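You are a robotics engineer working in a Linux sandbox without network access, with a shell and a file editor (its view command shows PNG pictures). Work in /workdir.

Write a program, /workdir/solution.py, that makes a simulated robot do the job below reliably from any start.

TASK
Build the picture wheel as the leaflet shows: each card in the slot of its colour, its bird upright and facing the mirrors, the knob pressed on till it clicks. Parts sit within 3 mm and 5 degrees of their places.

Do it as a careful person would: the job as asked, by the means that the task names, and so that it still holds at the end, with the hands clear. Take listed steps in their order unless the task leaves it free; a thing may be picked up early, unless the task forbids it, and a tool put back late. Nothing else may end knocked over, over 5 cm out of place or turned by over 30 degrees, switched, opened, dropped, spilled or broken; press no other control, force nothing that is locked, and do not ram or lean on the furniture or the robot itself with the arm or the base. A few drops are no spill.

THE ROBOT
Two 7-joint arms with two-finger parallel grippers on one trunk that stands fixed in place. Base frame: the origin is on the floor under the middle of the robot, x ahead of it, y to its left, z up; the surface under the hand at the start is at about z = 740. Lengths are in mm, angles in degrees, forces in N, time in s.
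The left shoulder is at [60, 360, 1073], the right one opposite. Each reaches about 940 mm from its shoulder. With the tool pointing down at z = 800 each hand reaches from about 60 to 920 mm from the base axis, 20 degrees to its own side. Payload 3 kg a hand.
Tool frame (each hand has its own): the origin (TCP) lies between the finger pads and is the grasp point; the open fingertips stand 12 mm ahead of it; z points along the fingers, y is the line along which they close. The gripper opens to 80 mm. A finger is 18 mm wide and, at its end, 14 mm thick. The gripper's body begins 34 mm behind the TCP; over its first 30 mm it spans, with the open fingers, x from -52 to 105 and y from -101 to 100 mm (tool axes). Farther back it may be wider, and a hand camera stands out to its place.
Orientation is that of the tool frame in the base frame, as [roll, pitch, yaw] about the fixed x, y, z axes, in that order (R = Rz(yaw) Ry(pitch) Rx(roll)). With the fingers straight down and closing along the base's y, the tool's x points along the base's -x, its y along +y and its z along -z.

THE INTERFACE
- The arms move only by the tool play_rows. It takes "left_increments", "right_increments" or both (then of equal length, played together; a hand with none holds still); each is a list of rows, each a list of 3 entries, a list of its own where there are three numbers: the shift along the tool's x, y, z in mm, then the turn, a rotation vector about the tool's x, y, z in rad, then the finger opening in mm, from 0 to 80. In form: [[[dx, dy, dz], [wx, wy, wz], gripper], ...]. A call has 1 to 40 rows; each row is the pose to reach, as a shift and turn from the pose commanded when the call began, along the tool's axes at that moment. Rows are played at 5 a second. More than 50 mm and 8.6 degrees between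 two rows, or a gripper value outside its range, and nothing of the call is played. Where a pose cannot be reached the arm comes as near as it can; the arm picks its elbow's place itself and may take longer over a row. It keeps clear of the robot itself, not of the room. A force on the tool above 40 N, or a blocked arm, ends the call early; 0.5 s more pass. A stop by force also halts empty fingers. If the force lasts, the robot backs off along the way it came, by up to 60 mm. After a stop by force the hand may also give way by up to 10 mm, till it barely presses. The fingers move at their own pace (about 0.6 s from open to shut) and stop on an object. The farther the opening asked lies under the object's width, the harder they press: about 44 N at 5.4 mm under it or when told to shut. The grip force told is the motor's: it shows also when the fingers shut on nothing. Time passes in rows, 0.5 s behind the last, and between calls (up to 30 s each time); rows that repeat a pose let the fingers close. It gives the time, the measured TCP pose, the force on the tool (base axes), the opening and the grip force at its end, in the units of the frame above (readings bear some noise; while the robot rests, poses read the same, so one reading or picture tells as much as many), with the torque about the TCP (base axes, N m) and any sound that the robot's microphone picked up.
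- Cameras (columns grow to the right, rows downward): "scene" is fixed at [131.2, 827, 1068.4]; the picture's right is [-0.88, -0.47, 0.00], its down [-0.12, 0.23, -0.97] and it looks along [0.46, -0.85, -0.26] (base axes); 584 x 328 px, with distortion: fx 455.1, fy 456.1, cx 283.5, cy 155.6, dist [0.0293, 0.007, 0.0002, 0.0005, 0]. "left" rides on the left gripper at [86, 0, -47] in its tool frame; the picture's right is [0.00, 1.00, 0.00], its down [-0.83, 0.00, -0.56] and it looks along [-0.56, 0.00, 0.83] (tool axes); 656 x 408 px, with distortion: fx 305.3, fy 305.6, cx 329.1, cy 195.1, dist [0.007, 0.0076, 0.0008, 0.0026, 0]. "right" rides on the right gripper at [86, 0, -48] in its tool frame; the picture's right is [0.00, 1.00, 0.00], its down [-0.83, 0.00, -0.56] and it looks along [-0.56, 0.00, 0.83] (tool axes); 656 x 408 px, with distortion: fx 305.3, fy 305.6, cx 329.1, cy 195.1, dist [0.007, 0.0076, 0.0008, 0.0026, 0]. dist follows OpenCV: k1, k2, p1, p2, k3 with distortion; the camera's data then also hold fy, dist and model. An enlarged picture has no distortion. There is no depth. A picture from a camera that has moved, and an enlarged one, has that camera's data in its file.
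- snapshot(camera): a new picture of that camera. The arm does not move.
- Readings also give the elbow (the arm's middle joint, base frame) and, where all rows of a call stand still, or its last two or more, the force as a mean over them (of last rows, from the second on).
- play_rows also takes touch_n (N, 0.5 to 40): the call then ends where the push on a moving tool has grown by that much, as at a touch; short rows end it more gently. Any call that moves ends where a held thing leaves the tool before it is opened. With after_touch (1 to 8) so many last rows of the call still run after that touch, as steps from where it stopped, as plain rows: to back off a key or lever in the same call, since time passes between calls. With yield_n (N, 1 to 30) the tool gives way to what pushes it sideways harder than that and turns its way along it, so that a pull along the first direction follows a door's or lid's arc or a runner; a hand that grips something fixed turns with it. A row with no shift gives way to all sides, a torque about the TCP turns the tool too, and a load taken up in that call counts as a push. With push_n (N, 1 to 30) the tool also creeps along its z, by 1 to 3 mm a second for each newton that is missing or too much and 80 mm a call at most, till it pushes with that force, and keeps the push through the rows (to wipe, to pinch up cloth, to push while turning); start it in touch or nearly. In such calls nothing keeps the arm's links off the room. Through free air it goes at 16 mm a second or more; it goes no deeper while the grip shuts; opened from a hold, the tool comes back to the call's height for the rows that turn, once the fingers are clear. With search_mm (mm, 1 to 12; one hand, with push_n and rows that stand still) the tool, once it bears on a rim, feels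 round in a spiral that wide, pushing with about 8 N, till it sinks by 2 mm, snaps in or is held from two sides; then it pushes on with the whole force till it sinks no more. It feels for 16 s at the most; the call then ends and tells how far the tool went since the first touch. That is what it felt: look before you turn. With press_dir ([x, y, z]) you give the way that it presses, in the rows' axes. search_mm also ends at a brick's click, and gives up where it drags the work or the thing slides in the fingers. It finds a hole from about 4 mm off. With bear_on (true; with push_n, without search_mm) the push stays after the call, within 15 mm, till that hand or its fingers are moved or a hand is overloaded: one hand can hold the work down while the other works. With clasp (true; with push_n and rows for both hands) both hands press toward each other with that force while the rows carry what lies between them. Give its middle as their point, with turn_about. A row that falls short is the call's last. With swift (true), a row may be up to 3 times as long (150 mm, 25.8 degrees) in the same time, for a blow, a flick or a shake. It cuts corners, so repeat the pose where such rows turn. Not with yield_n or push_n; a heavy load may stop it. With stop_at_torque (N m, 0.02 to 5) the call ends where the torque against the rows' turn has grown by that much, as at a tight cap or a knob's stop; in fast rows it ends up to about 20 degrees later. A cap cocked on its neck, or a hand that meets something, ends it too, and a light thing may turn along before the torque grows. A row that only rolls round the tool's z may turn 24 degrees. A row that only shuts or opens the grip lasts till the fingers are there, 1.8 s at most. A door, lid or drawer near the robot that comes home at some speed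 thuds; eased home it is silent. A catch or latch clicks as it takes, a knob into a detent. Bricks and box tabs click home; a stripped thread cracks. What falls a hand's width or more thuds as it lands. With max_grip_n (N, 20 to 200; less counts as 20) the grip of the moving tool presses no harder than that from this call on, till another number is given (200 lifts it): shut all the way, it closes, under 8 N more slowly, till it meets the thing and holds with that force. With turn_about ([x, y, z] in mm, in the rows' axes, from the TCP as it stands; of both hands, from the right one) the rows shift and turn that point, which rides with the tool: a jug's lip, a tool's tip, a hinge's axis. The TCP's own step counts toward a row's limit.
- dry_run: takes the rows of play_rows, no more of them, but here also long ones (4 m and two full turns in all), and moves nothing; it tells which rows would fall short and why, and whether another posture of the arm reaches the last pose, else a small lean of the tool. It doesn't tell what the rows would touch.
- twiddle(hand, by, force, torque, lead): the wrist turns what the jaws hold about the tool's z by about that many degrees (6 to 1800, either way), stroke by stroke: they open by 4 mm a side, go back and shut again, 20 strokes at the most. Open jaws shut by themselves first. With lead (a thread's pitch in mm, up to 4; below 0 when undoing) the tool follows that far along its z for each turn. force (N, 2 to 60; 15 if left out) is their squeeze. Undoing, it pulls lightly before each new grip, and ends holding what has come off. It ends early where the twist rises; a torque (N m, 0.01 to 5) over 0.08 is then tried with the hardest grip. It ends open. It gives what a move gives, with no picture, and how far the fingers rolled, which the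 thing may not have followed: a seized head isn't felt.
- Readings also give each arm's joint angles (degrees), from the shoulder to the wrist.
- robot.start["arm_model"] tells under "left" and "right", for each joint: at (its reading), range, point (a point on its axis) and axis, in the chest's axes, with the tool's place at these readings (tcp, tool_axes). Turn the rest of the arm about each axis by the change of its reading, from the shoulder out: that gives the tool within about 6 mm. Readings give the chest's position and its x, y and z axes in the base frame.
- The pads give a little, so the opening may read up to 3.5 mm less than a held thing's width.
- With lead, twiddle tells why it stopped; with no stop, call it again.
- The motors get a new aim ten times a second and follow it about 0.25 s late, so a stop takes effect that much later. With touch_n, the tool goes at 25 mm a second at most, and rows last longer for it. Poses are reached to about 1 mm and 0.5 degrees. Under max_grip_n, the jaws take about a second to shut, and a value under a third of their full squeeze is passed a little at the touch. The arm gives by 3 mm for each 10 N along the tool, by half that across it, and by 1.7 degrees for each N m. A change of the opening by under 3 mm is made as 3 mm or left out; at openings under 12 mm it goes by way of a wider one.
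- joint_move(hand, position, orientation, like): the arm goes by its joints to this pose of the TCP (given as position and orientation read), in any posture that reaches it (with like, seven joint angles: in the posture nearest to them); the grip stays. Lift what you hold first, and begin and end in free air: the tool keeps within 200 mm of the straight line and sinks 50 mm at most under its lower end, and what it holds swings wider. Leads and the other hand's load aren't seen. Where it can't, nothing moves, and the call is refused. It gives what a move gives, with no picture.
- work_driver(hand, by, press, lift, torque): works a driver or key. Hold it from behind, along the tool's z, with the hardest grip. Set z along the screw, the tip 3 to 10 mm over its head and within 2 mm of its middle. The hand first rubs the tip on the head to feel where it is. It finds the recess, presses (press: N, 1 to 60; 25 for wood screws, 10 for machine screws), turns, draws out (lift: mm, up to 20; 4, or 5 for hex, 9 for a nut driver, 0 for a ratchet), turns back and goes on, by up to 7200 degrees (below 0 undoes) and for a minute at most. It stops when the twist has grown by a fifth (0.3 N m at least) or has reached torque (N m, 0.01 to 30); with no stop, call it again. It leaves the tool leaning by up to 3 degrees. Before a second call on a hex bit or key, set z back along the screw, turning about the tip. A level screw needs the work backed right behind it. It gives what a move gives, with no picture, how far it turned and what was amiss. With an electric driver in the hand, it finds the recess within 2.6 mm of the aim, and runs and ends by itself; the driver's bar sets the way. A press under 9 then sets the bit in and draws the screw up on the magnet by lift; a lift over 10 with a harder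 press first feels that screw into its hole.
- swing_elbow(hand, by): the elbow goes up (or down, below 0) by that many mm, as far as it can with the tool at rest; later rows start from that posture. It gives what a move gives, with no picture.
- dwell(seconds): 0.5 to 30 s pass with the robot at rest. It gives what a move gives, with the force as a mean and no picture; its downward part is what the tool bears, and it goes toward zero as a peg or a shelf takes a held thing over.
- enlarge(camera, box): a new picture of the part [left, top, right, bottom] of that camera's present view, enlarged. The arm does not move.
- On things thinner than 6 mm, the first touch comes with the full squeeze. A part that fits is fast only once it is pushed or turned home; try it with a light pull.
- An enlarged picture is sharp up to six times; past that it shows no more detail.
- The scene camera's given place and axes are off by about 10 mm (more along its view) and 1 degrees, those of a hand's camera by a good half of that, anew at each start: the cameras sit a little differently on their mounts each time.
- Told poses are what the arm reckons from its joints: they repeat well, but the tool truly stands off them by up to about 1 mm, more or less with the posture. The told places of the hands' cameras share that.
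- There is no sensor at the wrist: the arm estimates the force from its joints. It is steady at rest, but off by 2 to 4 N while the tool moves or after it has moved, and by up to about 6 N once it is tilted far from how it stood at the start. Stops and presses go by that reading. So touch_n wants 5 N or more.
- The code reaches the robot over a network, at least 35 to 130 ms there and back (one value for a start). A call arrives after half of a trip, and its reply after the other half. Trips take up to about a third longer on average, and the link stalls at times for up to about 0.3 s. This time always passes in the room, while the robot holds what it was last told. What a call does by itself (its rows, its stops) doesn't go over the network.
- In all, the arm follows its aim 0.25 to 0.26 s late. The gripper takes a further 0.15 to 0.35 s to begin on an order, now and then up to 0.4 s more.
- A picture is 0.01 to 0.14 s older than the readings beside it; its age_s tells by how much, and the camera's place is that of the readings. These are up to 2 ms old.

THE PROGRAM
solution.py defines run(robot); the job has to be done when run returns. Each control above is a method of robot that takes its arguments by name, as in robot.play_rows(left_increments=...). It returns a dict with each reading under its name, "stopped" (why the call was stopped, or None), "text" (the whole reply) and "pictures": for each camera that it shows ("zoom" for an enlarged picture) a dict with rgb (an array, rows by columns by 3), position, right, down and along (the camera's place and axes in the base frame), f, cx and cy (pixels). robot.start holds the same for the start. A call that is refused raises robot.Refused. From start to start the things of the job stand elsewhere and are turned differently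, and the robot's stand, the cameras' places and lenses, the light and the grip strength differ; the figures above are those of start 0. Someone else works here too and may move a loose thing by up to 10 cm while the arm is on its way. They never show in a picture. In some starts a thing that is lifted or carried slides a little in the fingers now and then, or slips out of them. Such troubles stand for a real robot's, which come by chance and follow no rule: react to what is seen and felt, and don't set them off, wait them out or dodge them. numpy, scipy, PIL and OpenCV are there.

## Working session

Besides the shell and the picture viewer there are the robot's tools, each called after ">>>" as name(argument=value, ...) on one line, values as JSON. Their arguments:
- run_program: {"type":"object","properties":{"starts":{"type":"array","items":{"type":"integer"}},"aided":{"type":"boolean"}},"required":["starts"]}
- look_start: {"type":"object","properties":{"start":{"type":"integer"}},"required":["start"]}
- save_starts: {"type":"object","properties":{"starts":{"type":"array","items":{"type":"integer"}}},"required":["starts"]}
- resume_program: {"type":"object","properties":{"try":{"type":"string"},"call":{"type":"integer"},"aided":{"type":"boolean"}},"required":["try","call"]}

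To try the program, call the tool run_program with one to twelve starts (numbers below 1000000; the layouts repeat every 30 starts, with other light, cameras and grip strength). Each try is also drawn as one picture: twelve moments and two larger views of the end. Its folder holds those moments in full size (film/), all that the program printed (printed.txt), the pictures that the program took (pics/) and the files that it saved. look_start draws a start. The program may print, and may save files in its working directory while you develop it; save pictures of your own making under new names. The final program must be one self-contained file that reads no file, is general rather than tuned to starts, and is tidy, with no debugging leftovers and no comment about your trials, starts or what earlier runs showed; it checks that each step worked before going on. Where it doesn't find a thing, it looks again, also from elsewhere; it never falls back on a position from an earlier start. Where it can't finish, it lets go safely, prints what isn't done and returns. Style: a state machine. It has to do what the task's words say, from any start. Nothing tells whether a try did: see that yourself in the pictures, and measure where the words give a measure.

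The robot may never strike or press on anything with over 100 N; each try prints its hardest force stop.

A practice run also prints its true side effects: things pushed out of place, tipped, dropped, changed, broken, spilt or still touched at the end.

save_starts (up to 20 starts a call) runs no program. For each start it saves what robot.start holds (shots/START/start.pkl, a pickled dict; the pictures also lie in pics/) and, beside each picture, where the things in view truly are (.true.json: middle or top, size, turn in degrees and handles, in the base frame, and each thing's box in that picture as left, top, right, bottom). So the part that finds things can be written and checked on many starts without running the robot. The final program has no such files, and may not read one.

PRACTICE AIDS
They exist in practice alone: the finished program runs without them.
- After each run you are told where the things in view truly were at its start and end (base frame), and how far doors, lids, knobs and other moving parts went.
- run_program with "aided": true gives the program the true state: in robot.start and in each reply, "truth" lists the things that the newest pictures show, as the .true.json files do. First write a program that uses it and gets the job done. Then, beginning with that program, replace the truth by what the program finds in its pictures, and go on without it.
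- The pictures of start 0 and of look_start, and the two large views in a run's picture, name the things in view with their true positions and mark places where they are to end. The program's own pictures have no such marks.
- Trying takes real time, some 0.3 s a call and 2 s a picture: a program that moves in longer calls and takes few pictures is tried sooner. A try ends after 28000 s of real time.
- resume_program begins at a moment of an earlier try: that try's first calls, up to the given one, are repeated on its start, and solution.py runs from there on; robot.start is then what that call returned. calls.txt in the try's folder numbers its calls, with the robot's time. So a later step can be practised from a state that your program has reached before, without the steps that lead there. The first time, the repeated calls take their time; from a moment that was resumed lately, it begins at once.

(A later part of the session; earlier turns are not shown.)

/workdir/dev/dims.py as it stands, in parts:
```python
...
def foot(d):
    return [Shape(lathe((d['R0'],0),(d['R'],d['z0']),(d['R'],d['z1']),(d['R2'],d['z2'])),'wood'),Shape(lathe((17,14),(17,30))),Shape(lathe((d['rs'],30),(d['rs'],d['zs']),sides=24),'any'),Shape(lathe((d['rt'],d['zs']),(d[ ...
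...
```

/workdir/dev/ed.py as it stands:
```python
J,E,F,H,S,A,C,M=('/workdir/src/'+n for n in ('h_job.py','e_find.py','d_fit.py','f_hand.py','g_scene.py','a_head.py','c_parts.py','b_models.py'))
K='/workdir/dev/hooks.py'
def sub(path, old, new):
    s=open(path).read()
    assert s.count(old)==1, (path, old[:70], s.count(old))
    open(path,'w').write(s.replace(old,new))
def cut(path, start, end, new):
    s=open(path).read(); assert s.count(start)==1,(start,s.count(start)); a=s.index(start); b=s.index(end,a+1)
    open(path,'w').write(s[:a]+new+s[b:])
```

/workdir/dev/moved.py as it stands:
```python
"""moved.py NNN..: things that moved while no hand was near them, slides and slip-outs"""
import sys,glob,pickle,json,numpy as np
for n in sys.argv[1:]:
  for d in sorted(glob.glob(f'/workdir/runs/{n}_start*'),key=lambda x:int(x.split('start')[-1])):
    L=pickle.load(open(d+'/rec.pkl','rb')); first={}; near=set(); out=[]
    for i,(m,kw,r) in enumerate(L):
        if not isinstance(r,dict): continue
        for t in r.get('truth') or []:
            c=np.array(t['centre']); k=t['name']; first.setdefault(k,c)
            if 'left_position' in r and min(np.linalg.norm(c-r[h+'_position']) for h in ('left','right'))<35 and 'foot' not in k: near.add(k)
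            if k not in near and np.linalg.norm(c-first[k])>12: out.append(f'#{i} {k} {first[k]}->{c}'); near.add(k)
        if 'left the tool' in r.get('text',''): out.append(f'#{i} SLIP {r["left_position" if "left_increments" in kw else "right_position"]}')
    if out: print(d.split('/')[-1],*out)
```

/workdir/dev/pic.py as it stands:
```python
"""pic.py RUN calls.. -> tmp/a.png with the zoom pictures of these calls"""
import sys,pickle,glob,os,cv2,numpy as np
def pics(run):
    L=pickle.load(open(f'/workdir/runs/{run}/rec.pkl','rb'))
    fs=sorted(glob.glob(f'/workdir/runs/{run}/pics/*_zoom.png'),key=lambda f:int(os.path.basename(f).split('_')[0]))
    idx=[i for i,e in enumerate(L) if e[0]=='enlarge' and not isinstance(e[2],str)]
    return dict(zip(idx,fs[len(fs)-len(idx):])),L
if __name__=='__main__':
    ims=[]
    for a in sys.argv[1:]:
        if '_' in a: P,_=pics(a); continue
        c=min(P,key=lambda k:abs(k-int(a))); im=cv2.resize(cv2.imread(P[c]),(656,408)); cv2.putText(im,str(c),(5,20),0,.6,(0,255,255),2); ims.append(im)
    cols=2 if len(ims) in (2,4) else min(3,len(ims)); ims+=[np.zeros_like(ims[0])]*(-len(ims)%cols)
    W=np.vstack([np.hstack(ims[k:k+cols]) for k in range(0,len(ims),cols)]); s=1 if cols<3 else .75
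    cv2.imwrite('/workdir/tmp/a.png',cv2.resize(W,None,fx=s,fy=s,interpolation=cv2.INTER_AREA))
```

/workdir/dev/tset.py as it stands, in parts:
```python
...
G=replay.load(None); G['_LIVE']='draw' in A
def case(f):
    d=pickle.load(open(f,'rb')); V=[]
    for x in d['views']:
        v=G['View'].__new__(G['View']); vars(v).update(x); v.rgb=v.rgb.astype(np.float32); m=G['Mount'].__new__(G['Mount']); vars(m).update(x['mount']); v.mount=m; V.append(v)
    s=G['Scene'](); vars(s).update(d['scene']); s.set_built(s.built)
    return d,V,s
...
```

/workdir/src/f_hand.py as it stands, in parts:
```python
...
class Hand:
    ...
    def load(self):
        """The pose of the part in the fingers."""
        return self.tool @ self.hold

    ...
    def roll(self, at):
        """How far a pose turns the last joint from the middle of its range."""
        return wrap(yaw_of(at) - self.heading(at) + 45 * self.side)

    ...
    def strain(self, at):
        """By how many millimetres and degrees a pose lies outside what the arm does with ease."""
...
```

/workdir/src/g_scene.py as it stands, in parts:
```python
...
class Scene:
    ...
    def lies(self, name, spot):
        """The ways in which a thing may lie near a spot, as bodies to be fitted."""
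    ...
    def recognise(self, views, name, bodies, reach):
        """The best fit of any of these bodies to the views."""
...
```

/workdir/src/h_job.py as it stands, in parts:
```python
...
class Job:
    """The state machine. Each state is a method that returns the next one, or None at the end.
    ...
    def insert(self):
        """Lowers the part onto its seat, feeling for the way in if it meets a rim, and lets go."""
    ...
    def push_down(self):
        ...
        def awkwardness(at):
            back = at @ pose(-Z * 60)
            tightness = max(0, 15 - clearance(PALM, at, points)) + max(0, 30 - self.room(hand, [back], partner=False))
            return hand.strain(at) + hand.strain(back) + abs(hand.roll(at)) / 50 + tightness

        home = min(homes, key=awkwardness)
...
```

```bash
cd /workdir && python - <<'E'
import sys; sys.argv=['x']; sys.path.insert(0,'dev')
import tset, numpy as np
d,V,s=tset.case('/workdir/tmp/set/025_start10_purple_311.pkl'); G=tset.G
print(s.at['foot'][:3,3], d['rough'][:3,3], len(V), s.built, d['truth']['centre'])
b=s.recognise(V,'purple',s.lies('purple',d['rough'][:3,3]),12); print(b.quality,b.support,b.place)
c=G['cloud'](b.shapes,b.pose)
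print([round(G['clearance']([sh],s.at['foot'],c),1) for sh in s.wheel_shapes+[G['UNDER_PLATTER']]])
E
grep -n "^def lathe" -A8 src/b_models.py; grep -n "^class Shape" -A28 src/b_models.py
```

```text
[662.1   4.5 739.8] [ 609.2 -175.3  747.5] 2 ['bearing', 'platter', 'drum', 'red', 'orange', 'yellow', 'green', 'teal', 'blue'] [609.0, -177.0, 774.0]
0.8333333333333334 10 [ 608.2 -178.1  747.6]
[50.0, 50.0, 50.0, 50.0, 50.0, 50.0, 50.0, 50.0, 50.0, 50.0, 50.0, 50.0, 50.0, 50.0, 50.0, 50.0, 50.0, 50.0, 50.0, 50.0, 50.0, 50.0, 50.0, 50.0, 50.0, 50.0, 50.0, 50.0, 50.0, 50.0, 50.0, 50.0, 50.0, 50.0, 50.0, 50.0, 50.0, 50.0, 50.0, 50.0, 50.0, 50.0, 50.0, 50.0, 50.0, 50.0, 50.0, 50.0, 50.0, 50.0, 50.0, 50.0, 50.0]
66:def lathe(*profile, sides=48):
67-    return np.vstack([ring(radius, z, sides) for radius, z in profile])
68-
69-
70-def octagon(*profile):
71-    return lathe(*[(half / np.cos(np.pi / 8), z) for half, z in profile], sides=8)
72-
73-
74-def box(xs, ys, zs):
43:class Shape:
44-    """A convex solid, or a one-sided flat patch, and the cue that marks its outline.
45-
46-    With glancing, the outline counts only if the view does, or does not, glance along the +x side.
47-    """
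48-
49-    def __init__(self, points, mark=None, facing=None, glancing=None):
50-        self.points, self.mark, self.facing, self.glancing = np.asarray(points, float), mark, facing, glancing
51-        self.cloud = None
52-        self.planes = None if facing is not None else np.unique(ConvexHull(self.points).equations.round(5), axis=0)
53-        self.centre = self.points.mean(axis=0)
54-        self.radius = np.linalg.norm(self.points - self.centre, axis=1).max()
55-
56-    def moved(self, to, marked=True):
57-        facing = None if self.facing is None else to[:3, :3] @ self.facing
58-        return Shape(carry(to, self.points), self.mark if marked else None, facing)
59-
60-
61-def ring(radius, z, sides=48):
62-    steps = (np.arange(sides) + 0.5) * 2 * np.pi / sides
63-    return np.column_stack([radius * np.cos(steps), radius * np.sin(steps), np.full(sides, z)])
64-
65-
66-def lathe(*profile, sides=48):
67-    return np.vstack([ring(radius, z, sides) for radius, z in profile])
68-
69-
70-def octagon(*profile):
71-    return lathe(*[(half / np.cos(np.pi / 8), z) for half, z in profile], sides=8)
```

```bash
cd /workdir && python dev/build.py
```

```text
2062 lines
```

>>> run_program(starts=[197,201,202,204,208,209,180,183,188,194,199,206], aided=true)

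```text
start 197: the program ran to its end; ended at 705 s after 439 calls; force stops 0; side effects: none; picture: runs/041_start197/film.png
truly, at the start (base frame, mm): walnut wheel foot middle [514.0, -75.0, 799.0], turned -170.0 degrees; brass bearing middle [412.0, 233.0, 753.0], turned -72.0 degrees; slotted platter middle [575.0, 242.0, 762.0], turned -47.0 degrees; mirror drum middle [650.0, -353.0, 779.0], turned 90.0 degrees; red bird card middle [517.0, -295.0, 774.0], turned -95.0 degrees; orange bird card middle [442.0, -343.0, 774.0], turned -95.0 degrees; yellow bird card middle [507.0, -402.0, 774.0], turned -95.0 degrees; green bird card middle [452.0, -235.0, 774.0], turned -95.0 degrees; teal bird card middle [438.0, -396.0, 774.0], turned -95.0 degrees; blue bird card middle [512.0, -349.0, 774.0], turned -95.0 degrees; purple bird card middle [447.0, -289.0, 774.0], turned -95.0 degrees; pink bird card middle [521.0, -241.0, 774.0], turned -95.0 degrees; ball knob middle [573.0, -375.0, 759.0], turned 78.0 degrees; bird card board middle [539.0, -324.0, 748.0], turned -95.0 degrees; picture wheel leaflet middle [854.0, -65.0, 873.0], turned -91.0 degrees; platter board middle [540.0, 243.0, 750.0], turned -92.0 degrees
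truly, at the end (base frame, mm): walnut wheel foot middle [514.0, -75.0, 799.0], turned -170.0 degrees; brass bearing middle [514.0, -75.0, 775.0], turned 14.0 degrees; slotted platter middle [514.0, -75.0, 794.0], turned -153.0 degrees; mirror drum middle [514.0, -75.0, 817.0], turned -64.0 degrees; red bird card middle [546.0, -137.0, 812.0], turned -153.0 degrees; orange bird card middle [492.0, -142.0, 812.0], turned 161.0 degrees; yellow bird card middle [452.0, -107.0, 812.0], turned 116.0 degrees; green bird card middle [447.0, -53.0, 812.0], turned 72.0 degrees; teal bird card middle [483.0, -12.0, 812.0], turned 27.0 degrees; blue bird card middle [536.0, -8.0, 812.0], turned -18.0 degrees; purple bird card middle [577.0, -43.0, 812.0], turned -63.0 degrees; pink bird card middle [580.0, -97.0, 812.0], turned -108.0 degrees; ball knob middle [514.0, -75.0, 861.0], turned 151.0 degrees; bird card board middle [539.0, -324.0, 748.0], turned -95.0 degrees; platter board middle [540.0, 243.0, 750.0], turned -92.0 degrees
knob: the knob is not where it was
The picture wheel is built.
calls 440 clock 705.0 cpu 42

start 201: the program ran to its end; ended at 645 s after 395 calls; force stops 0; side effects: none; picture: runs/041_start201/film.png
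truly, at the start (base frame, mm): walnut wheel foot middle [459.0, 71.0, 799.0], turned 84.0 degrees; brass bearing middle [412.0, 390.0, 753.0], turned 73.0 degrees; slotted platter middle [583.0, 335.0, 762.0], turned -33.0 degrees; mirror drum middle [579.0, -116.0, 779.0], turned 166.0 degrees; red bird card middle [497.0, -192.0, 774.0], turned -91.0 degrees; orange bird card middle [425.0, -244.0, 774.0], turned -91.0 degrees; yellow bird card middle [494.0, -300.0, 774.0], turned -91.0 degrees; green bird card middle [428.0, -136.0, 774.0], turned -91.0 degrees; teal bird card middle [424.0, -298.0, 774.0], turned -91.0 degrees; blue bird card middle [495.0, -246.0, 774.0], turned -91.0 degrees; purple bird card middle [427.0, -190.0, 774.0], turned -91.0 degrees; pink bird card middle [498.0, -138.0, 774.0], turned -91.0 degrees; ball knob middle [674.0, -145.0, 751.0], turned -129.0 degrees; bird card board middle [521.0, -219.0, 748.0], turned -91.0 degrees; platter board middle [549.0, 328.0, 750.0], turned -78.0 degrees; picture wheel leaflet middle [889.0, 25.0, 873.0], turned -73.0 degrees
truly, at the end (base frame, mm): walnut wheel foot middle [459.0, 71.0, 799.0], turned 84.0 degrees; slotted platter middle [460.0, 71.0, 794.0], turned -143.0 degrees; mirror drum middle [459.0, 71.0, 817.0], turned -9.0 degrees; red bird card middle [501.0, 15.0, 812.0], turned -143.0 degrees; orange bird card middle [450.0, 1.0, 812.0], turned 172.0 degrees; yellow bird card middle [403.0, 29.0, 812.0], turned 127.0 degrees; green bird card middle [390.0, 81.0, 812.0], turned 82.0 degrees; teal bird card middle [417.0, 126.0, 812.0], turned 37.0 degrees; blue bird card middle [470.0, 140.0, 812.0], turned -8.0 degrees; purple bird card middle [516.0, 113.0, 812.0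], turned -52.0 degrees; pink bird card middle [529.0, 61.0, 812.0], turned -98.0 degrees; ball knob middle [459.0, 71.0, 861.0], turned -148.0 degrees; platter board middle [549.0, 328.0, 750.0], turned -78.0 degrees; bird card board middle [523.0, -219.0, 748.0], turned -91.0 degrees
The picture wheel is built.
calls 396 clock 644.8 cpu 38

start 202: the program ran to its end; ended at 614 s after 373 calls; force stops 0; side effects: none; picture: runs/041_start202/film.png
truly, at the start (base frame, mm): walnut wheel foot middle [579.0, -29.0, 799.0], turned -31.0 degrees; brass bearing middle [523.0, 278.0, 753.0], turned -95.0 degrees; slotted platter middle [673.0, 217.0, 762.0], turned -54.0 degrees; mirror drum middle [738.0, -145.0, 771.0], turned 96.0 degrees; red bird card middle [616.0, -291.0, 774.0], turned -95.0 degrees; orange bird card middle [542.0, -340.0, 774.0], turned -95.0 degrees; yellow bird card middle [608.0, -399.0, 774.0], turned -95.0 degrees; green bird card middle [551.0, -232.0, 774.0], turned -95.0 degrees; teal bird card middle [538.0, -393.0, 774.0], turned -95.0 degrees; blue bird card middle [612.0, -345.0, 774.0], turned -95.0 degrees; purple bird card middle [547.0, -286.0, 774.0], turned -95.0 degrees; pink bird card middle [621.0, -238.0, 774.0], turned -95.0 degrees; ball knob middle [572.0, -368.0, 759.0], turned 100.0 degrees; bird card board middle [639.0, -320.0, 748.0], turned -95.0 degrees; platter board middle [638.0, 222.0, 750.0], turned -99.0 degrees
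truly, at the end (base frame, mm): walnut wheel foot middle [579.0, -29.0, 799.0], turned -31.0 degrees; brass bearing middle [578.0, -29.0, 775.0], turned -4.0 degrees; slotted platter middle [579.0, -29.0, 794.0], turned -156.0 degrees; mirror drum middle [578.0, -29.0, 817.0], turned -112.0 degrees; red bird card middle [607.0, -93.0, 812.0], turned -156.0 degrees; orange bird card middle [554.0, -95.0, 812.0], turned 159.0 degrees; yellow bird card middle [515.0, -58.0, 812.0], turned 114.0 degrees; green bird card middle [513.0, -4.0, 812.0], turned 69.0 degrees; teal bird card middle [550.0, 35.0, 812.0], turned 24.0 degrees; blue bird card middle [604.0, 36.0, 812.0], turned -21.0 degrees; purple bird card middle [642.0, 0.0, 812.0], turned -66.0 degrees; pink bird card middle [644.0, -54.0, 812.0], turned -111.0 degrees; ball knob middle [579.0, -29.0, 861.0], turned 70.0 degrees; bird card board middle [640.0, -320.0, 748.0], turned -95.0 degrees; platter board middle [638.0, 222.0, 750.0], turned -99.0 degrees
The picture wheel is built.
calls 374 clock 614.2 cpu 38

start 204: the program ran to its end; ended at 766 s after 469 calls; force stops 0; side effects: none; picture: runs/041_start204/film.png
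truly, at the start (base frame, mm): walnut wheel foot middle [507.0, -45.0, 799.0], turned 88.0 degrees; brass bearing middle [447.0, 294.0, 753.0], turned -96.0 degrees; slotted platter middle [581.0, 280.0, 762.0], turned -51.0 degrees; mirror drum middle [642.0, -184.0, 779.0], turned -15.0 degrees; red bird card middle [495.0, -239.0, 774.0], turned -88.0 degrees; orange bird card middle [427.0, -296.0, 774.0], turned -88.0 degrees; yellow bird card middle [499.0, -347.0, 774.0], turned -88.0 degrees; green bird card middle [423.0, -188.0, 774.0], turned -88.0 degrees; teal bird card middle [429.0, -350.0, 774.0], turned -88.0 degrees; blue bird card middle [497.0, -293.0, 774.0], turned -88.0 degrees; purple bird card middle [425.0, -242.0, 774.0], turned -88.0 degrees; pink bird card middle [493.0, -185.0, 774.0], turned -88.0 degrees; ball knob middle [552.0, -352.0, 759.0], turned -3.0 degrees; bird card board middle [521.0, -265.0, 748.0], turned -88.0 degrees; picture wheel leaflet middle [862.0, 29.0, 873.0], turned -85.0 degrees; platter board middle [547.0, 284.0, 750.0], turned -96.0 degrees
truly, at the end (base frame, mm): walnut wheel foot middle [507.0, -44.0, 799.0], turned 88.0 degrees; slotted platter middle [507.0, -44.0, 794.0], turned -154.0 degrees; mirror drum middle [507.0, -44.0, 817.0], turned 160.0 degrees; red bird card middle [538.0, -107.0, 812.0], turned -154.0 degrees; orange bird card middle [484.0, -110.0, 812.0], turned 161.0 degrees; yellow bird card middle [444.0, -74.0, 812.0], turned 116.0 degrees; green bird card middle [441.0, -21.0, 812.0], turned 71.0 degrees; teal bird card middle [477.0, 19.0, 812.0], turned 26.0 degrees; blue bird card middle [530.0, 22.0, 812.0], turned -19.0 degrees; purple bird card middle [570.0, -14.0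, 812.0], turned -65.0 degrees; pink bird card middle [573.0, -68.0, 812.0], turned -110.0 degrees; ball knob middle [507.0, -44.0, 861.0], turned -89.0 degrees; platter board middle [547.0, 284.0, 750.0], turned -96.0 degrees; bird card board middle [521.0, -265.0, 748.0], turned -88.0 degrees
bearing: it does not sit right
bearing: it does not sit right
bearing: it does not sit right
The picture wheel is built.
calls 470 clock 765.7 cpu 53

start 208: the program ran to its end; ended at 702 s after 446 calls; force stops 0; side effects: none; picture: runs/041_start208/film.png
truly, at the start (base frame, mm): walnut wheel foot middle [437.0, 39.0, 799.0], turned 23.0 degrees; brass bearing middle [397.0, 344.0, 753.0], turned -87.0 degrees; slotted platter middle [532.0, 351.0, 762.0], turned -42.0 degrees; mirror drum middle [554.0, -113.0, 779.0], turned -86.0 degrees; red bird card middle [465.0, -178.0, 774.0], turned -91.0 degrees; orange bird card middle [394.0, -231.0, 774.0], turned -91.0 degrees; yellow bird card middle [464.0, -286.0, 774.0], turned -91.0 degrees; green bird card middle [396.0, -123.0, 774.0], turned -91.0 degrees; teal bird card middle [394.0, -285.0, 774.0], turned -91.0 degrees; blue bird card middle [464.0, -232.0, 774.0], turned -91.0 degrees; purple bird card middle [395.0, -177.0, 774.0], turned -91.0 degrees; pink bird card middle [466.0, -124.0, 774.0], turned -91.0 degrees; ball knob middle [589.0, -329.0, 751.0], turned 163.0 degrees; bird card board middle [490.0, -205.0, 748.0], turned -91.0 degrees; picture wheel leaflet middle [812.0, -50.0, 873.0], turned -70.0 degrees; platter board middle [497.0, 349.0, 750.0], turned -87.0 degrees
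truly, at the end (base frame, mm): walnut wheel foot middle [437.0, 40.0, 799.0], turned 23.0 degrees; brass bearing middle [437.0, 40.0, 775.0], turned -49.0 degrees; slotted platter middle [437.0, 39.0, 794.0], turned -156.0 degrees; mirror drum middle [437.0, 40.0, 817.0], turned 23.0 degrees; red bird card middle [466.0, -24.0, 812.0], turned -156.0 degrees; orange bird card middle [412.0, -26.0, 812.0], turned 159.0 degrees; yellow bird card middle [373.0, 10.0, 812.0], turned 114.0 degrees; green bird card middle [372.0, 64.0, 812.0], turned 69.0 degrees; teal bird card middle [408.0, 103.0, 812.0], turned 24.0 degrees; blue bird card middle [461.0, 105.0, 812.0], turned -21.0 degrees; purple bird card middle [501.0, 68.0, 812.0], turned -66.0 degrees; pink bird card middle [502.0, 14.0, 812.0], turned -111.0 degrees; ball knob middle [437.0, 40.0, 861.0], turned 51.0 degrees; platter board middle [497.0, 349.0, 750.0], turned -87.0 degrees; bird card board middle [489.0, -205.0, 748.0], turned -91.0 degrees
platter: the platter slipped out of the fingers
drum: the drum slipped out of the fingers
The picture wheel is built.
calls 447 clock 701.9 cpu 48

start 209: the program ran to its end; ended at 711 s after 432 calls; force stops 0; side effects: none; picture: runs/041_start209/film.png
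truly, at the start (base frame, mm): walnut wheel foot middle [517.0, 66.0, 799.0], turned 9.0 degrees; brass bearing middle [363.0, 305.0, 753.0], turned -152.0 degrees; slotted platter middle [525.0, 317.0, 762.0], turned -39.0 degrees; mirror drum middle [497.0, -97.0, 777.0], turned 106.0 degrees; red bird card middle [426.0, -189.0, 774.0], turned -94.0 degrees; orange bird card middle [353.0, -239.0, 774.0], turned -94.0 degrees; yellow bird card middle [420.0, -297.0, 774.0], turned -94.0 degrees; green bird card middle [360.0, -131.0, 774.0], turned -94.0 degrees; teal bird card middle [350.0, -292.0, 774.0], turned -94.0 degrees; blue bird card middle [423.0, -243.0, 774.0], turned -94.0 degrees; purple bird card middle [357.0, -185.0, 774.0], turned -94.0 degrees; pink bird card middle [430.0, -135.0, 774.0], turned -94.0 degrees; ball knob middle [623.0, -202.0, 751.0], turned -93.0 degrees; bird card board middle [450.0, -218.0, 748.0], turned -94.0 degrees; platter board middle [490.0, 314.0, 750.0], turned -84.0 degrees
truly, at the end (base frame, mm): walnut wheel foot middle [517.0, 66.0, 799.0], turned 9.0 degrees; brass bearing middle [516.0, 66.0, 775.0], turned -101.0 degrees; slotted platter middle [517.0, 66.0, 794.0], turned -156.0 degrees; mirror drum middle [516.0, 66.0, 817.0], turned -67.0 degrees; red bird card middle [545.0, 2.0, 812.0], turned -156.0 degrees; orange bird card middle [491.0, 1.0, 812.0], turned 159.0 degrees; yellow bird card middle [453.0, 37.0, 812.0], turned 114.0 degrees; green bird card middle [451.0, 91.0, 812.0], turned 69.0 degrees; teal bird card middle [488.0, 130.0, 812.0], turned 24.0 degrees; blue bird card middle [542.0, 131.0, 812.0], turned -21.0 degrees; purple bird card middle [581.0, 94.0, 812.0], turned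 -66.0 degrees; pink bird card middle [582.0, 41.0, 812.0], turned -111.0 degrees; ball knob middle [517.0, 66.0, 861.0], turned -176.0 degrees; platter board middle [490.0, 314.0, 750.0], turned -84.0 degrees; bird card board middle [450.0, -218.0, 748.0], turned -94.0 degrees
The picture wheel is built.
calls 433 clock 710.8 cpu 44

start 180: the program ran to its end; ended at 678 s after 433 calls; force stops 0; side effects: none; picture: runs/041_start180/film.png
truly, at the start (base frame, mm): walnut wheel foot middle [531.0, 58.0, 799.0], turned 46.0 degrees; brass bearing middle [464.0, 347.0, 753.0], turned -64.0 degrees; slotted platter middle [625.0, 348.0, 762.0], turned -46.0 degrees; mirror drum middle [623.0, -138.0, 779.0], turned -11.0 degrees; red bird card middle [551.0, -157.0, 774.0], turned -84.0 degrees; orange bird card middle [486.0, -218.0, 774.0], turned -84.0 degrees; yellow bird card middle [561.0, -265.0, 774.0], turned -84.0 degrees; green bird card middle [476.0, -110.0, 774.0], turned -84.0 degrees; teal bird card middle [492.0, -272.0, 774.0], turned -84.0 degrees; blue bird card middle [556.0, -211.0, 774.0], turned -84.0 degrees; purple bird card middle [481.0, -164.0, 774.0], turned -84.0 degrees; pink bird card middle [545.0, -103.0, 774.0], turned -84.0 degrees; ball knob middle [389.0, -161.0, 751.0], turned 48.0 degrees; bird card board middle [578.0, -181.0, 748.0], turned -84.0 degrees; platter board middle [590.0, 348.0, 750.0], turned -91.0 degrees; picture wheel leaflet middle [920.0, 41.0, 873.0], turned -91.0 degrees
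truly, at the end (base frame, mm): walnut wheel foot middle [532.0, 58.0, 799.0], turned 46.0 degrees; brass bearing middle [531.0, 58.0, 775.0], turned -21.0 degrees; slotted platter middle [532.0, 58.0, 794.0], turned -155.0 degrees; mirror drum middle [532.0, 58.0, 817.0], turned 158.0 degrees; red bird card middle [561.0, -6.0, 812.0], turned -155.0 degrees; orange bird card middle [507.0, -8.0, 812.0], turned 160.0 degrees; yellow bird card middle [468.0, 28.0, 812.0], turned 115.0 degrees; green bird card middle [466.0, 82.0, 812.0], turned 69.0 degrees; teal bird card middle [503.0, 121.0, 812.0], turned 25.0 degrees; blue bird card middle [556.0, 124.0, 812.0], turned -20.0 degrees; purple bird card middle [595.0, 87.0, 812.0], turned -66.0 degrees; pink bird card middle [597.0, 33.0, 812.0], turned -110.0 degrees; ball knob middle [532.0, 58.0, 861.0], turned 9.0 degrees; platter board middle [590.0, 348.0, 750.0], turned -91.0 degrees; bird card board middle [578.0, -181.0, 748.0], turned -84.0 degrees
The picture wheel is built.
calls 434 clock 677.6 cpu 45

start 183: the program ran to its end; ended at 666 s after 424 calls; force stops 0; side effects: none; picture: runs/041_start183/film.png
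truly, at the start (base frame, mm): walnut wheel foot middle [485.0, 90.0, 799.0], turned -63.0 degrees; brass bearing middle [485.0, 319.0, 753.0], turned -91.0 degrees; slotted platter middle [620.0, 316.0, 762.0], turned -46.0 degrees; mirror drum middle [651.0, -201.0, 779.0], turned -151.0 degrees; red bird card middle [562.0, -189.0, 774.0], turned -89.0 degrees; orange bird card middle [493.0, -245.0, 774.0], turned -89.0 degrees; yellow bird card middle [564.0, -297.0, 774.0], turned -89.0 degrees; green bird card middle [491.0, -137.0, 774.0], turned -89.0 degrees; teal bird card middle [494.0, -299.0, 774.0], turned -89.0 degrees; blue bird card middle [563.0, -243.0, 774.0], turned -89.0 degrees; purple bird card middle [492.0, -191.0, 774.0], turned -89.0 degrees; pink bird card middle [561.0, -135.0, 774.0], turned -89.0 degrees; ball knob middle [705.0, -382.0, 751.0], turned -104.0 degrees; bird card board middle [587.0, -216.0, 748.0], turned -89.0 degrees; platter board middle [585.0, 317.0, 750.0], turned -91.0 degrees; picture wheel leaflet middle [884.0, 89.0, 873.0], turned -99.0 degrees
truly, at the end (base frame, mm): walnut wheel foot middle [485.0, 90.0, 799.0], turned -63.0 degrees; brass bearing middle [485.0, 91.0, 775.0], turned -54.0 degrees; slotted platter middle [485.0, 90.0, 794.0], turned -156.0 degrees; mirror drum middle [485.0, 90.0, 817.0], turned -22.0 degrees; red bird card middle [513.0, 26.0, 812.0], turned -156.0 degrees; orange bird card middle [460.0, 25.0, 812.0], turned 159.0 degrees; yellow bird card middle [421.0, 61.0, 812.0], turned 114.0 degrees; green bird card middle [419.0, 115.0, 812.0], turned 69.0 degrees; teal bird card middle [456.0, 154.0, 812.0], turned 24.0 degrees; blue bird card middle [510.0, 155.0,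 812.0], turned -21.0 degrees; purple bird card middle [549.0, 118.0, 812.0], turned -66.0 degrees; pink bird card middle [550.0, 65.0, 812.0], turned -111.0 degrees; ball knob middle [485.0, 90.0, 861.0], turned -141.0 degrees; platter board middle [585.0, 317.0, 750.0], turned -91.0 degrees; bird card board middle [587.0, -216.0, 748.0], turned -89.0 degrees
The picture wheel is built.
calls 425 clock 666.1 cpu 43

start 188: the program ran to its end; ended at 702 s after 431 calls; force stops 1, the hardest at 40 N; side effects: none; picture: runs/041_start188/film.png
truly, at the start (base frame, mm): walnut wheel foot middle [631.0, 74.0, 799.0], turned -63.0 degrees; brass bearing middle [535.0, 428.0, 753.0], turned 176.0 degrees; slotted platter middle [679.0, 315.0, 762.0], turned -52.0 degrees; mirror drum middle [736.0, -70.0, 775.0], turned 81.0 degrees; red bird card middle [605.0, -183.0, 774.0], turned -90.0 degrees; orange bird card middle [535.0, -237.0, 774.0], turned -90.0 degrees; yellow bird card middle [605.0, -291.0, 774.0], turned -90.0 degrees; green bird card middle [535.0, -129.0, 774.0], turned -90.0 degrees; teal bird card middle [535.0, -291.0, 774.0], turned -90.0 degrees; blue bird card middle [605.0, -237.0, 774.0], turned -90.0 degrees; purple bird card middle [535.0, -183.0, 774.0], turned -90.0 degrees; pink bird card middle [605.0, -129.0, 774.0], turned -90.0 degrees; ball knob middle [466.0, -206.0, 751.0], turned -78.0 degrees; bird card board middle [630.0, -210.0, 748.0], turned -90.0 degrees; platter board middle [644.0, 320.0, 750.0], turned -97.0 degrees
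truly, at the end (base frame, mm): walnut wheel foot middle [631.0, 74.0, 799.0], turned -63.0 degrees; brass bearing middle [631.0, 74.0, 775.0], turned 179.0 degrees; slotted platter middle [631.0, 74.0, 794.0], turned -155.0 degrees; mirror drum middle [631.0, 74.0, 817.0], turned -110.0 degrees; red bird card middle [661.0, 11.0, 812.0], turned -155.0 degrees; orange bird card middle [608.0, 8.0, 812.0], turned 160.0 degrees; yellow bird card middle [568.0, 44.0, 812.0], turned 115.0 degrees; green bird card middle [565.0, 97.0, 812.0], turned 70.0 degrees; teal bird card middle [601.0, 137.0, 812.0], turned 25.0 degrees; blue bird card middle [655.0, 140.0, 812.0], turned -19.0 degrees; purple bird card middle [695.0, 104.0, 812.0], turned -65.0 degrees; pink bird card middle [697.0, 51.0, 812.0], turned -110.0 degrees; ball knob middle [631.0, 74.0, 861.0], turned -171.0 degrees; platter board middle [644.0, 320.0, 750.0], turned -97.0 degrees; bird card board middle [630.0, -210.0, 748.0], turned -90.0 degrees
bearing: it does not sit right
bearing: it does not sit right
The picture wheel is built.
calls 432 clock 702.0 cpu 46

start 194: the program ran to its end; ended at 683 s after 414 calls; force stops 0; side effects: none; picture: runs/041_start194/film.png
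truly, at the start (base frame, mm): walnut wheel foot middle [566.0, 17.0, 799.0], turned 173.0 degrees; brass bearing middle [586.0, 431.0, 753.0], turned -78.0 degrees; slotted platter middle [733.0, 346.0, 762.0], turned -49.0 degrees; mirror drum middle [797.0, -109.0, 778.0], turned 110.0 degrees; red bird card middle [689.0, -194.0, 774.0], turned -93.0 degrees; orange bird card middle [616.0, -244.0, 774.0], turned -93.0 degrees; yellow bird card middle [683.0, -302.0, 774.0], turned -93.0 degrees; green bird card middle [622.0, -136.0, 774.0], turned -93.0 degrees; teal bird card middle [613.0, -298.0, 774.0], turned -93.0 degrees; blue bird card middle [686.0, -248.0, 774.0], turned -93.0 degrees; purple bird card middle [619.0, -190.0, 774.0], turned -93.0 degrees; pink bird card middle [692.0, -140.0, 774.0], turned -93.0 degrees; ball knob middle [544.0, -285.0, 751.0], turned 148.0 degrees; bird card board middle [712.0, -222.0, 748.0], turned -93.0 degrees; platter board middle [698.0, 349.0, 750.0], turned -94.0 degrees
truly, at the end (base frame, mm): walnut wheel foot middle [566.0, 17.0, 799.0], turned 174.0 degrees; brass bearing middle [566.0, 17.0, 775.0], turned 18.0 degrees; slotted platter middle [566.0, 17.0, 794.0], turned -156.0 degrees; mirror drum middle [565.0, 17.0, 817.0], turned -67.0 degrees; red bird card middle [595.0, -46.0, 812.0], turned -156.0 degrees; orange bird card middle [541.0, -48.0, 812.0], turned 159.0 degrees; yellow bird card middle [502.0, -12.0, 812.0], turned 115.0 degrees; green bird card middle [500.0, 41.0, 812.0], turned 70.0 degrees; teal bird card middle [536.0, 81.0, 812.0], turned 24.0 degrees; blue bird card middle [590.0, 83.0, 812.0], turned -20.0 degrees; purple bird card middle [629.0, 47.0, 812.0],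 turned -66.0 degrees; pink bird card middle [631.0, -7.0, 812.0], turned -111.0 degrees; ball knob middle [566.0, 17.0, 861.0], turned 107.0 degrees; platter board middle [698.0, 349.0, 750.0], turned -94.0 degrees
The picture wheel is built.
calls 415 clock 683.0 cpu 46

start 199: the program ran to its end; ended at 621 s after 399 calls; force stops 0; side effects: none; picture: runs/041_start199/film.png
truly, at the start (base frame, mm): walnut wheel foot middle [617.0, -74.0, 799.0], turned 37.0 degrees; brass bearing middle [593.0, 303.0, 753.0], turned -31.0 degrees; slotted platter middle [728.0, 215.0, 762.0], turned -61.0 degrees; mirror drum middle [809.0, -240.0, 779.0], turned 70.0 degrees; red bird card middle [655.0, -283.0, 774.0], turned -90.0 degrees; orange bird card middle [585.0, -337.0, 774.0], turned -90.0 degrees; yellow bird card middle [655.0, -391.0, 774.0], turned -90.0 degrees; green bird card middle [585.0, -229.0, 774.0], turned -90.0 degrees; teal bird card middle [585.0, -391.0, 774.0], turned -90.0 degrees; blue bird card middle [655.0, -337.0, 774.0], turned -90.0 degrees; purple bird card middle [585.0, -283.0, 774.0], turned -90.0 degrees; pink bird card middle [655.0, -229.0, 774.0], turned -90.0 degrees; ball knob middle [799.0, -431.0, 752.0], turned -112.0 degrees; bird card board middle [680.0, -310.0, 748.0], turned -90.0 degrees; platter board middle [694.0, 225.0, 750.0], turned -106.0 degrees
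truly, at the end (base frame, mm): walnut wheel foot middle [617.0, -74.0, 799.0], turned 37.0 degrees; brass bearing middle [617.0, -74.0, 775.0], turned 60.0 degrees; slotted platter middle [617.0, -74.0, 794.0], turned -155.0 degrees; mirror drum middle [617.0, -74.0, 817.0], turned -112.0 degrees; red bird card middle [646.0, -137.0, 812.0], turned -155.0 degrees; orange bird card middle [593.0, -140.0, 812.0], turned 160.0 degrees; yellow bird card middle [553.0, -103.0, 812.0], turned 114.0 degrees; green bird card middle [551.0, -50.0, 812.0], turned 70.0 degrees; teal bird card middle [588.0, -10.0, 812.0], turned 24.0 degrees; blue bird card middle [641.0, -9.0, 812.0], turned -20.0 degrees; purple bird card middle [681.0, -45.0, 812.0], turned -65.0 degrees; pink bird card middle [682.0, -99.0, 812.0], turned -110.0 degrees; ball knob middle [617.0, -74.0, 861.0], turned 127.0 degrees; bird card board middle [678.0, -310.0, 748.0], turned -90.0 degrees
The picture wheel is built.
calls 400 clock 621.3 cpu 43

start 206: the program ran to its end; ended at 675 s after 420 calls; force stops 0; side effects: none; picture: runs/041_start206/film.png
truly, at the start (base frame, mm): walnut wheel foot middle [572.0, 44.0, 799.0], turned 82.0 degrees; brass bearing middle [420.0, 341.0, 753.0], turned -98.0 degrees; slotted platter middle [554.0, 322.0, 762.0], turned -53.0 degrees; mirror drum middle [590.0, -185.0, 779.0], turned -135.0 degrees; red bird card middle [520.0, -192.0, 774.0], turned -90.0 degrees; orange bird card middle [450.0, -246.0, 774.0], turned -90.0 degrees; yellow bird card middle [520.0, -300.0, 774.0], turned -90.0 degrees; green bird card middle [450.0, -138.0, 774.0], turned -90.0 degrees; teal bird card middle [450.0, -300.0, 774.0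], turned -90.0 degrees; blue bird card middle [520.0, -246.0, 774.0], turned -90.0 degrees; purple bird card middle [450.0, -192.0, 774.0], turned -90.0 degrees; pink bird card middle [520.0, -138.0, 774.0], turned -90.0 degrees; ball knob middle [395.0, -342.0, 751.0], turned -120.0 degrees; bird card board middle [545.0, -219.0, 748.0], turned -90.0 degrees; platter board middle [519.0, 327.0, 750.0], turned -98.0 degrees; picture wheel leaflet middle [841.0, 136.0, 873.0], turned -100.0 degrees
truly, at the end (base frame, mm): walnut wheel foot middle [571.0, 44.0, 799.0], turned 82.0 degrees; brass bearing middle [571.0, 44.0, 775.0], turned -64.0 degrees; slotted platter middle [571.0, 44.0, 794.0], turned -154.0 degrees; mirror drum middle [571.0, 44.0, 817.0], turned 69.0 degrees; red bird card middle [601.0, -19.0, 812.0], turned -154.0 degrees; orange bird card middle [548.0, -22.0, 812.0], turned 161.0 degrees; yellow bird card middle [508.0, 14.0, 812.0], turned 116.0 degrees; green bird card middle [505.0, 67.0, 812.0], turned 71.0 degrees; teal bird card middle [541.0, 107.0, 812.0], turned 26.0 degrees; blue bird card middle [594.0, 110.0, 812.0], turned -19.0 degrees; purple bird card middle [634.0, 75.0, 812.0], turned -64.0 degrees; pink bird card middle [637.0, 21.0, 812.0], turned -109.0 degrees; ball knob middle [571.0, 44.0, 861.0], turned 22.0 degrees; platter board middle [520.0, 328.0, 750.0], turned -98.0 degrees; bird card board middle [543.0, -219.0, 748.0], turned -90.0 degrees
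The picture wheel is built.
calls 421 clock 675.2 cpu 44
```

```bash
cd /workdir; for s in 204 188; do echo == $s; awk '/\[aim bearing\]/{p=1} /\[locate platter\]/{p=0} p' runs/041_start$s/trace.txt | grep -v elbow | cut -c1-200; done; python tmp/post.py 041; python dev/moved.py 041 | tail -14 | cut -c1-160
```

```text
== 204
[aim bearing] #44 t=78
  load moved 0.7 hold [ 0.4 -0.6  8.6] lean 1.5 REL [ 0.1 -0.9 -0.1] q [0.99, 0.95]
[insert bearing] #48 t=86
  lower left 0.9 F [-1.8, -4.6, 1.3]
[check bearing] #55 t=95
  at seat bearing q 0.96 off [-0.6  0.4  8.2] lean 2.2 yaw 0.5 ERR [ 0.7 -0.5  0.2] tilt 2/3 
[push_down bearing] #58 t=96
  lower left -0.1 F [0.1, -1.1, 3.5]
  #65 left [509.7, -51.3, 800.9] F [1.4, -0.3, 5.8] w 14.4 stopped in row 9 (left hand): the force on the tool changed by as much as was asked; the commanded pose now lies on the row's line, as far al
  lower left 9.1 F [0.9, 0.0, 23.8]
[check bearing] #67 t=118
  at seat bearing q 0.97 off [-0.2  0.1  6.3] lean 6.0 yaw -3.5 ERR [ 1.  -0.8  0.4] tilt 6/6 
[push_down bearing] #71 t=128
  lower left -0.1 F [0.7, -0.1, 5.2]
  lower left 8.7 F [0.4, -1.8, 24.3]
[check bearing] #79 t=147
  at seat bearing q 0.96 off [-0.1  0.1  5.8] lean 6.3 yaw 2.7 ERR [ 1.2 -0.8 -0.2] tilt 6/6 
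[push_down bearing] #83 t=156
  lower left -0.3 F [-0.8, -0.7, 1.1]
  lower left 3.2 F [-2.1, 0.2, 7.2]
[check bearing] #90 t=172
  at seat bearing q 0.89 off [-0.3  0.3 -0.4] lean 0.2 yaw 3.5 ERR [ 0.9 -0.6 -0.4] tilt 0/0 
== 188
[aim bearing] #48 t=84
  load moved 1.5 hold [ 1.3 -0.7  8.9] lean 0.9 REL [ 0.5 -0.6 -0.2] q [0.97, 0.97]
[insert bearing] #52 t=92
  lower left 0.5 F [1.0, -1.1, 0.3]
[check bearing] #59 t=101
  at seat bearing q 0.92 off [-0.5  0.3  7.9] lean 4.2 yaw -6.4 ERR [0.  0.4 0. ] tilt 4/4 
[push_down bearing] #62 t=102
  lower left -0.5 F [0.5, -2.7, 1.0]
  lower left 4.5 F [-0.8, -1.4, 10.5]
[check bearing] #68 t=120
  at seat bearing q 0.92 off [-0.2  0.3  1. ] lean 5.3 yaw 1.5 ERR [0.4 0.4 0.2] tilt 5/5 
[push_down bearing] #72 t=129
  lower left 0.2 F [-1.3, -0.8, 0.6]
  lower left 4.2 F [-2.5, 1.7, 9.2]
[check bearing] #78 t=144
  at seat bearing q 0.91 off [-0.3  0.3  1. ] lean 1.2 yaw 1.2 ERR [0.3 0.3 0.1] tilt 1/1 
Counter({'jm': 103})
041_start197 #363 ball knob [ 573. -375.  759.]->[ 636. -356.  759.]
041_start208 #73 SLIP [488.5, 206.1, 898.0] #123 SLIP [538.5, -92.6, 918.9]
```

```bash
cd /workdir && grep -n -i "force on the tool\|stopped" runs/041_start188/trace.txt | cut -c1-220 | head; grep -n -i "40\|force" runs/041_start188/calls.txt | grep -i stop | head -5; python - <<'E'
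import pickle,numpy as np
L=pickle.load(open('/workdir/runs/041_start188/rec.pkl','rb'))
p=None
for i,(m,kw,r) in enumerate(L):
    if isinstance(r,dict):
        t=[l for l in r['text'].split('\n') if l.startswith('stops so far')]
        if t and t!=p: print(i,t); p=t
E
python dev/pic.py 041_start204 57 58 70 71 82 83 >/dev/null 2>&1
```

```text
210:  #414 left [633.1, 72.8, 884.9] F [-1.4, 0.6, 1.0] w 0.4 heard: snap | stopped in row 3 (left hand): the force on the tool passed its limit at 40 N (the readings are from after the stop); the commanded pose is now t
414 ['stops so far: 1, the hardest at 40 N']
```

View /workdir/tmp/a.png

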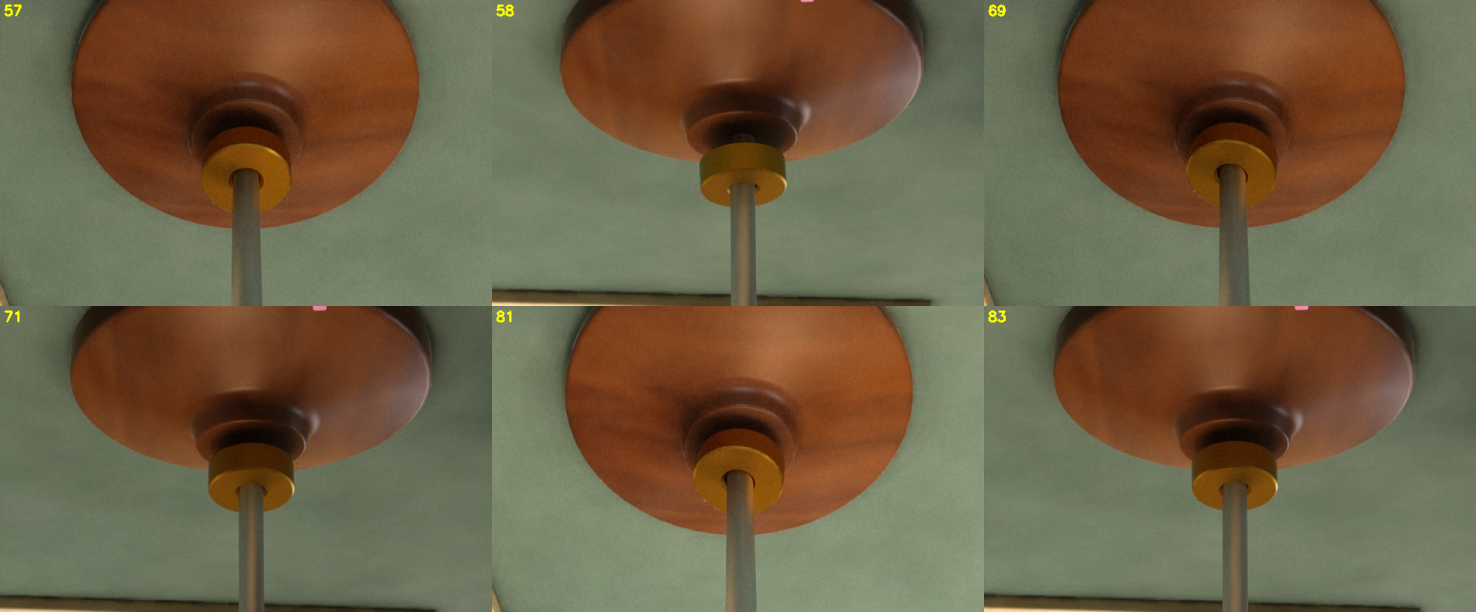

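```bash
cd /workdir && cat > tmp/pd.py <<'E'
import pickle,glob,numpy as np
from scipy.spatial.transform import Rotation as R
for d in sorted(glob.glob('/workdir/runs/0[234]*_start*')):
    try: S=pickle.load(open(d+'/snaps.pkl','rb'))
    except Exception: continue
    if not any(s[1]=='push_down' for s in S): continue
    L=pickle.load(open(d+'/rec.pkl','rb'))
    for k,s in enumerate(S):
        if s[1]=='push_down' and k+2<len(S):
            n=s[2]['job']['name']; at=s[2]['scene']['at'][n]; foot=s[2]['scene']['at']['foot']; e=S[k+1][0]; r=L[e-1][2]; h=s[2]['hand']
            A=R.from_euler('xyz',r[h+'_orientation'],degrees=True).as_matrix(); y=A[:,1]; f=np.cross(y,[0,0,1]); z=at[:3,2]
            print(d[-12:],s[0],n,'z %.1f'%at[2,3],'high side along fingers-line %.1f, forward %.1f deg'%(np.degrees(-z[:2]@y[:2]),np.degrees(-z[:2]@f[:2])),'tool rel',np.round([(r[h+'_position']-foot[:3,3])@v for v in (y,f,[0,0,1])],1),'F',r[h+'_wrist_force'][2],'->',S[k+2][1])
E
python tmp/pd.py; awk '/\[press knob\]/{p=1} /\[review/{p=0} p' runs/041_start188/trace.txt | cut -c1-150
```

```text
/028_start26 3 bearing z 780.4 high side along fingers-line -0.1, forward -0.9 deg tool rel [ 0.2  3.3 59.9] F 11.5 -> push_down
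/028_start26 18 bearing z 778.7 high side along fingers-line 0.5, forward 5.5 deg tool rel [-0.6  2.3 59.5] F 11.6 -> push_down
/028_start26 30 bearing z 778.7 high side along fingers-line 0.0, forward 5.4 deg tool rel [ 0.7  3.5 59.6] F 11.9 -> push_down
/028_start26 44 bearing z 778.3 high side along fingers-line 0.4, forward 5.4 deg tool rel [-0.7  3.  59.2] F 9.9 -> push_down
/028_start26 58 bearing z 778.2 high side along fingers-line 0.4, forward 5.4 deg tool rel [ 1.   2.7 59.3] F 8.7 -> push_down
/028_start26 71 bearing z 778.0 high side along fingers-line 0.5, forward 5.6 deg tool rel [ 0.2  3.6 59.3] F 9.4 -> push_down
/028_start26 84 bearing z 778.0 high side along fingers-line 0.6, forward 5.5 deg tool rel [-0.9  3.1 59. ] F 12.0 -> push_down
/028_start26 97 bearing z 777.9 high side along fingers-line 0.2, forward 5.1 deg tool rel [-0.3  3.1 59. ] F 11.1 -> push_down
/028_start26 110 bearing z 777.8 high side along fingers-line -0.1, forward 5.3 deg tool rel [-0.1  3.4 59. ] F 11.9 -> give_up
s/030_start2 63 bearing z 780.7 high side along fingers-line -2.2, forward 0.4 deg tool rel [ 1.3 22.  84.4] F 1.7 -> push_down
s/030_start2 78 bearing z 780.6 high side along fingers-line -2.1, forward 0.5 deg tool rel [ 0.7 20.6 85. ] F 1.5 -> push_down
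s/030_start2 93 bearing z 778.0 high side along fingers-line -2.1, forward 1.4 deg tool rel [ 1.1 34.4 94.4] F 0.8 -> locate
/030_start22 60 bearing z 775.4 high side along fingers-line 4.0, forward 0.6 deg tool rel [ 1.5  4.7 55.9] F 11.0 -> locate
s/031_start2 3 bearing z 780.2 high side along fingers-line 1.4, forward -1.7 deg tool rel [ 0.2  7.3 61. ] F 5.3 -> push_down
/032_start62 62 bearing z 783.0 high side along fingers-line -1.0, forward -1.0 deg tool rel [ 1.3  8.9 60.9] F 3.2 -> push_down
/032_start62 75 bearing z 781.7 high side along fingers-line 6.0, forward -1.3 deg tool rel [ 2.   7.3 56.3] F 14.7 -> push_down
/032_start62 84 bearing z 777.7 high side along fingers-line -5.8, forward -0.5 deg tool rel [-1.5  6.9 54.6] F 7.2 -> locate
/033_start97 64 bearing z 822.2 high side along fingers-line 0.3, forward 0.1 deg tool rel [ 0.3  6.9 53.9] F 7.0 -> locate
040_start129 10 bearing z 781.1 high side along fingers-line -0.8, forward 2.4 deg tool rel [ 0.9  8.2 54.9] F 11.6 -> locate
041_start188 62 bearing z 783.0 high side along fingers-line -1.2, forward -4.0 deg tool rel [ 0.6  5.5 55.5] F 10.5 -> push_down
041_start188 72 bearing z 776.2 high side along fingers-line -5.1, forward -1.4 deg tool rel [-1.   4.1 55.2] F 9.2 -> locate
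041_start204 58 bearing z 783.2 high side along fingers-line 2.1, forward -0.6 deg tool rel [ 1.4  6.9 60.6] F 23.8 -> push_down
041_start204 71 bearing z 781.4 high side along fingers-line 0.3, forward -6.0 deg tool rel [ 1.3  6.3 60.2] F 24.3 -> push_down
041_start204 83 bearing z 780.8 high side along fingers-line -5.9, forward -2.0 deg tool rel [-1.5  5.3 54.7] F 7.2 -> locate
[press knob] #407 t=654
  lower left 1.4 F [1.1, 0.1, 1.7]
  pushed [632.4, 72.9, 885.3] [-1.2, 0.2, 13.7] False
  #414 left [633.1, 72.8, 884.9] F [-1.4, 0.6, 1.0] w 0.4 heard: snap | stopped in row 3 (left hand): the force on the tool passed its limit at 40 N (
  pushed [633.1, 72.8, 884.9] [-1.4, 0.6, 1.0] True
[check knob] #415 t=665
  at seat knob q 0.89 off [ 0.1  0.2 -0.4] lean 0.2 yaw 0.0 ERR [ 0.3  0.6 -0.2] tilt 0/0 
```

```bash
cd /workdir && cat > tmp/e23.py <<'E'
import sys; sys.path.insert(0,'/workdir/dev')
from ed import *
sub(J,'''            return hand.strain(at) + hand.strain(back) + abs(hand.roll(at)) / 50 + tightness
''','''            across_tilt = abs(high_side @ np.cross(at[:3, 1], Z))  # the fingers level it only along their own line
            return hand.strain(at) + hand.strain(back) + abs(hand.roll(at)) / 50 + tightness + 7 * across_tilt
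''')
E
python tmp/e23.py; cat > tmp/stop.py <<'E'

_loc = Job.locate
Job.locate = lambda s: s.finish if s.name == 'platter' else _loc(s)
E
python dev/build.py 041_start204@71 tmp/stop.py
```

```text
resume at (71, 'push_down')
2069 lines
```

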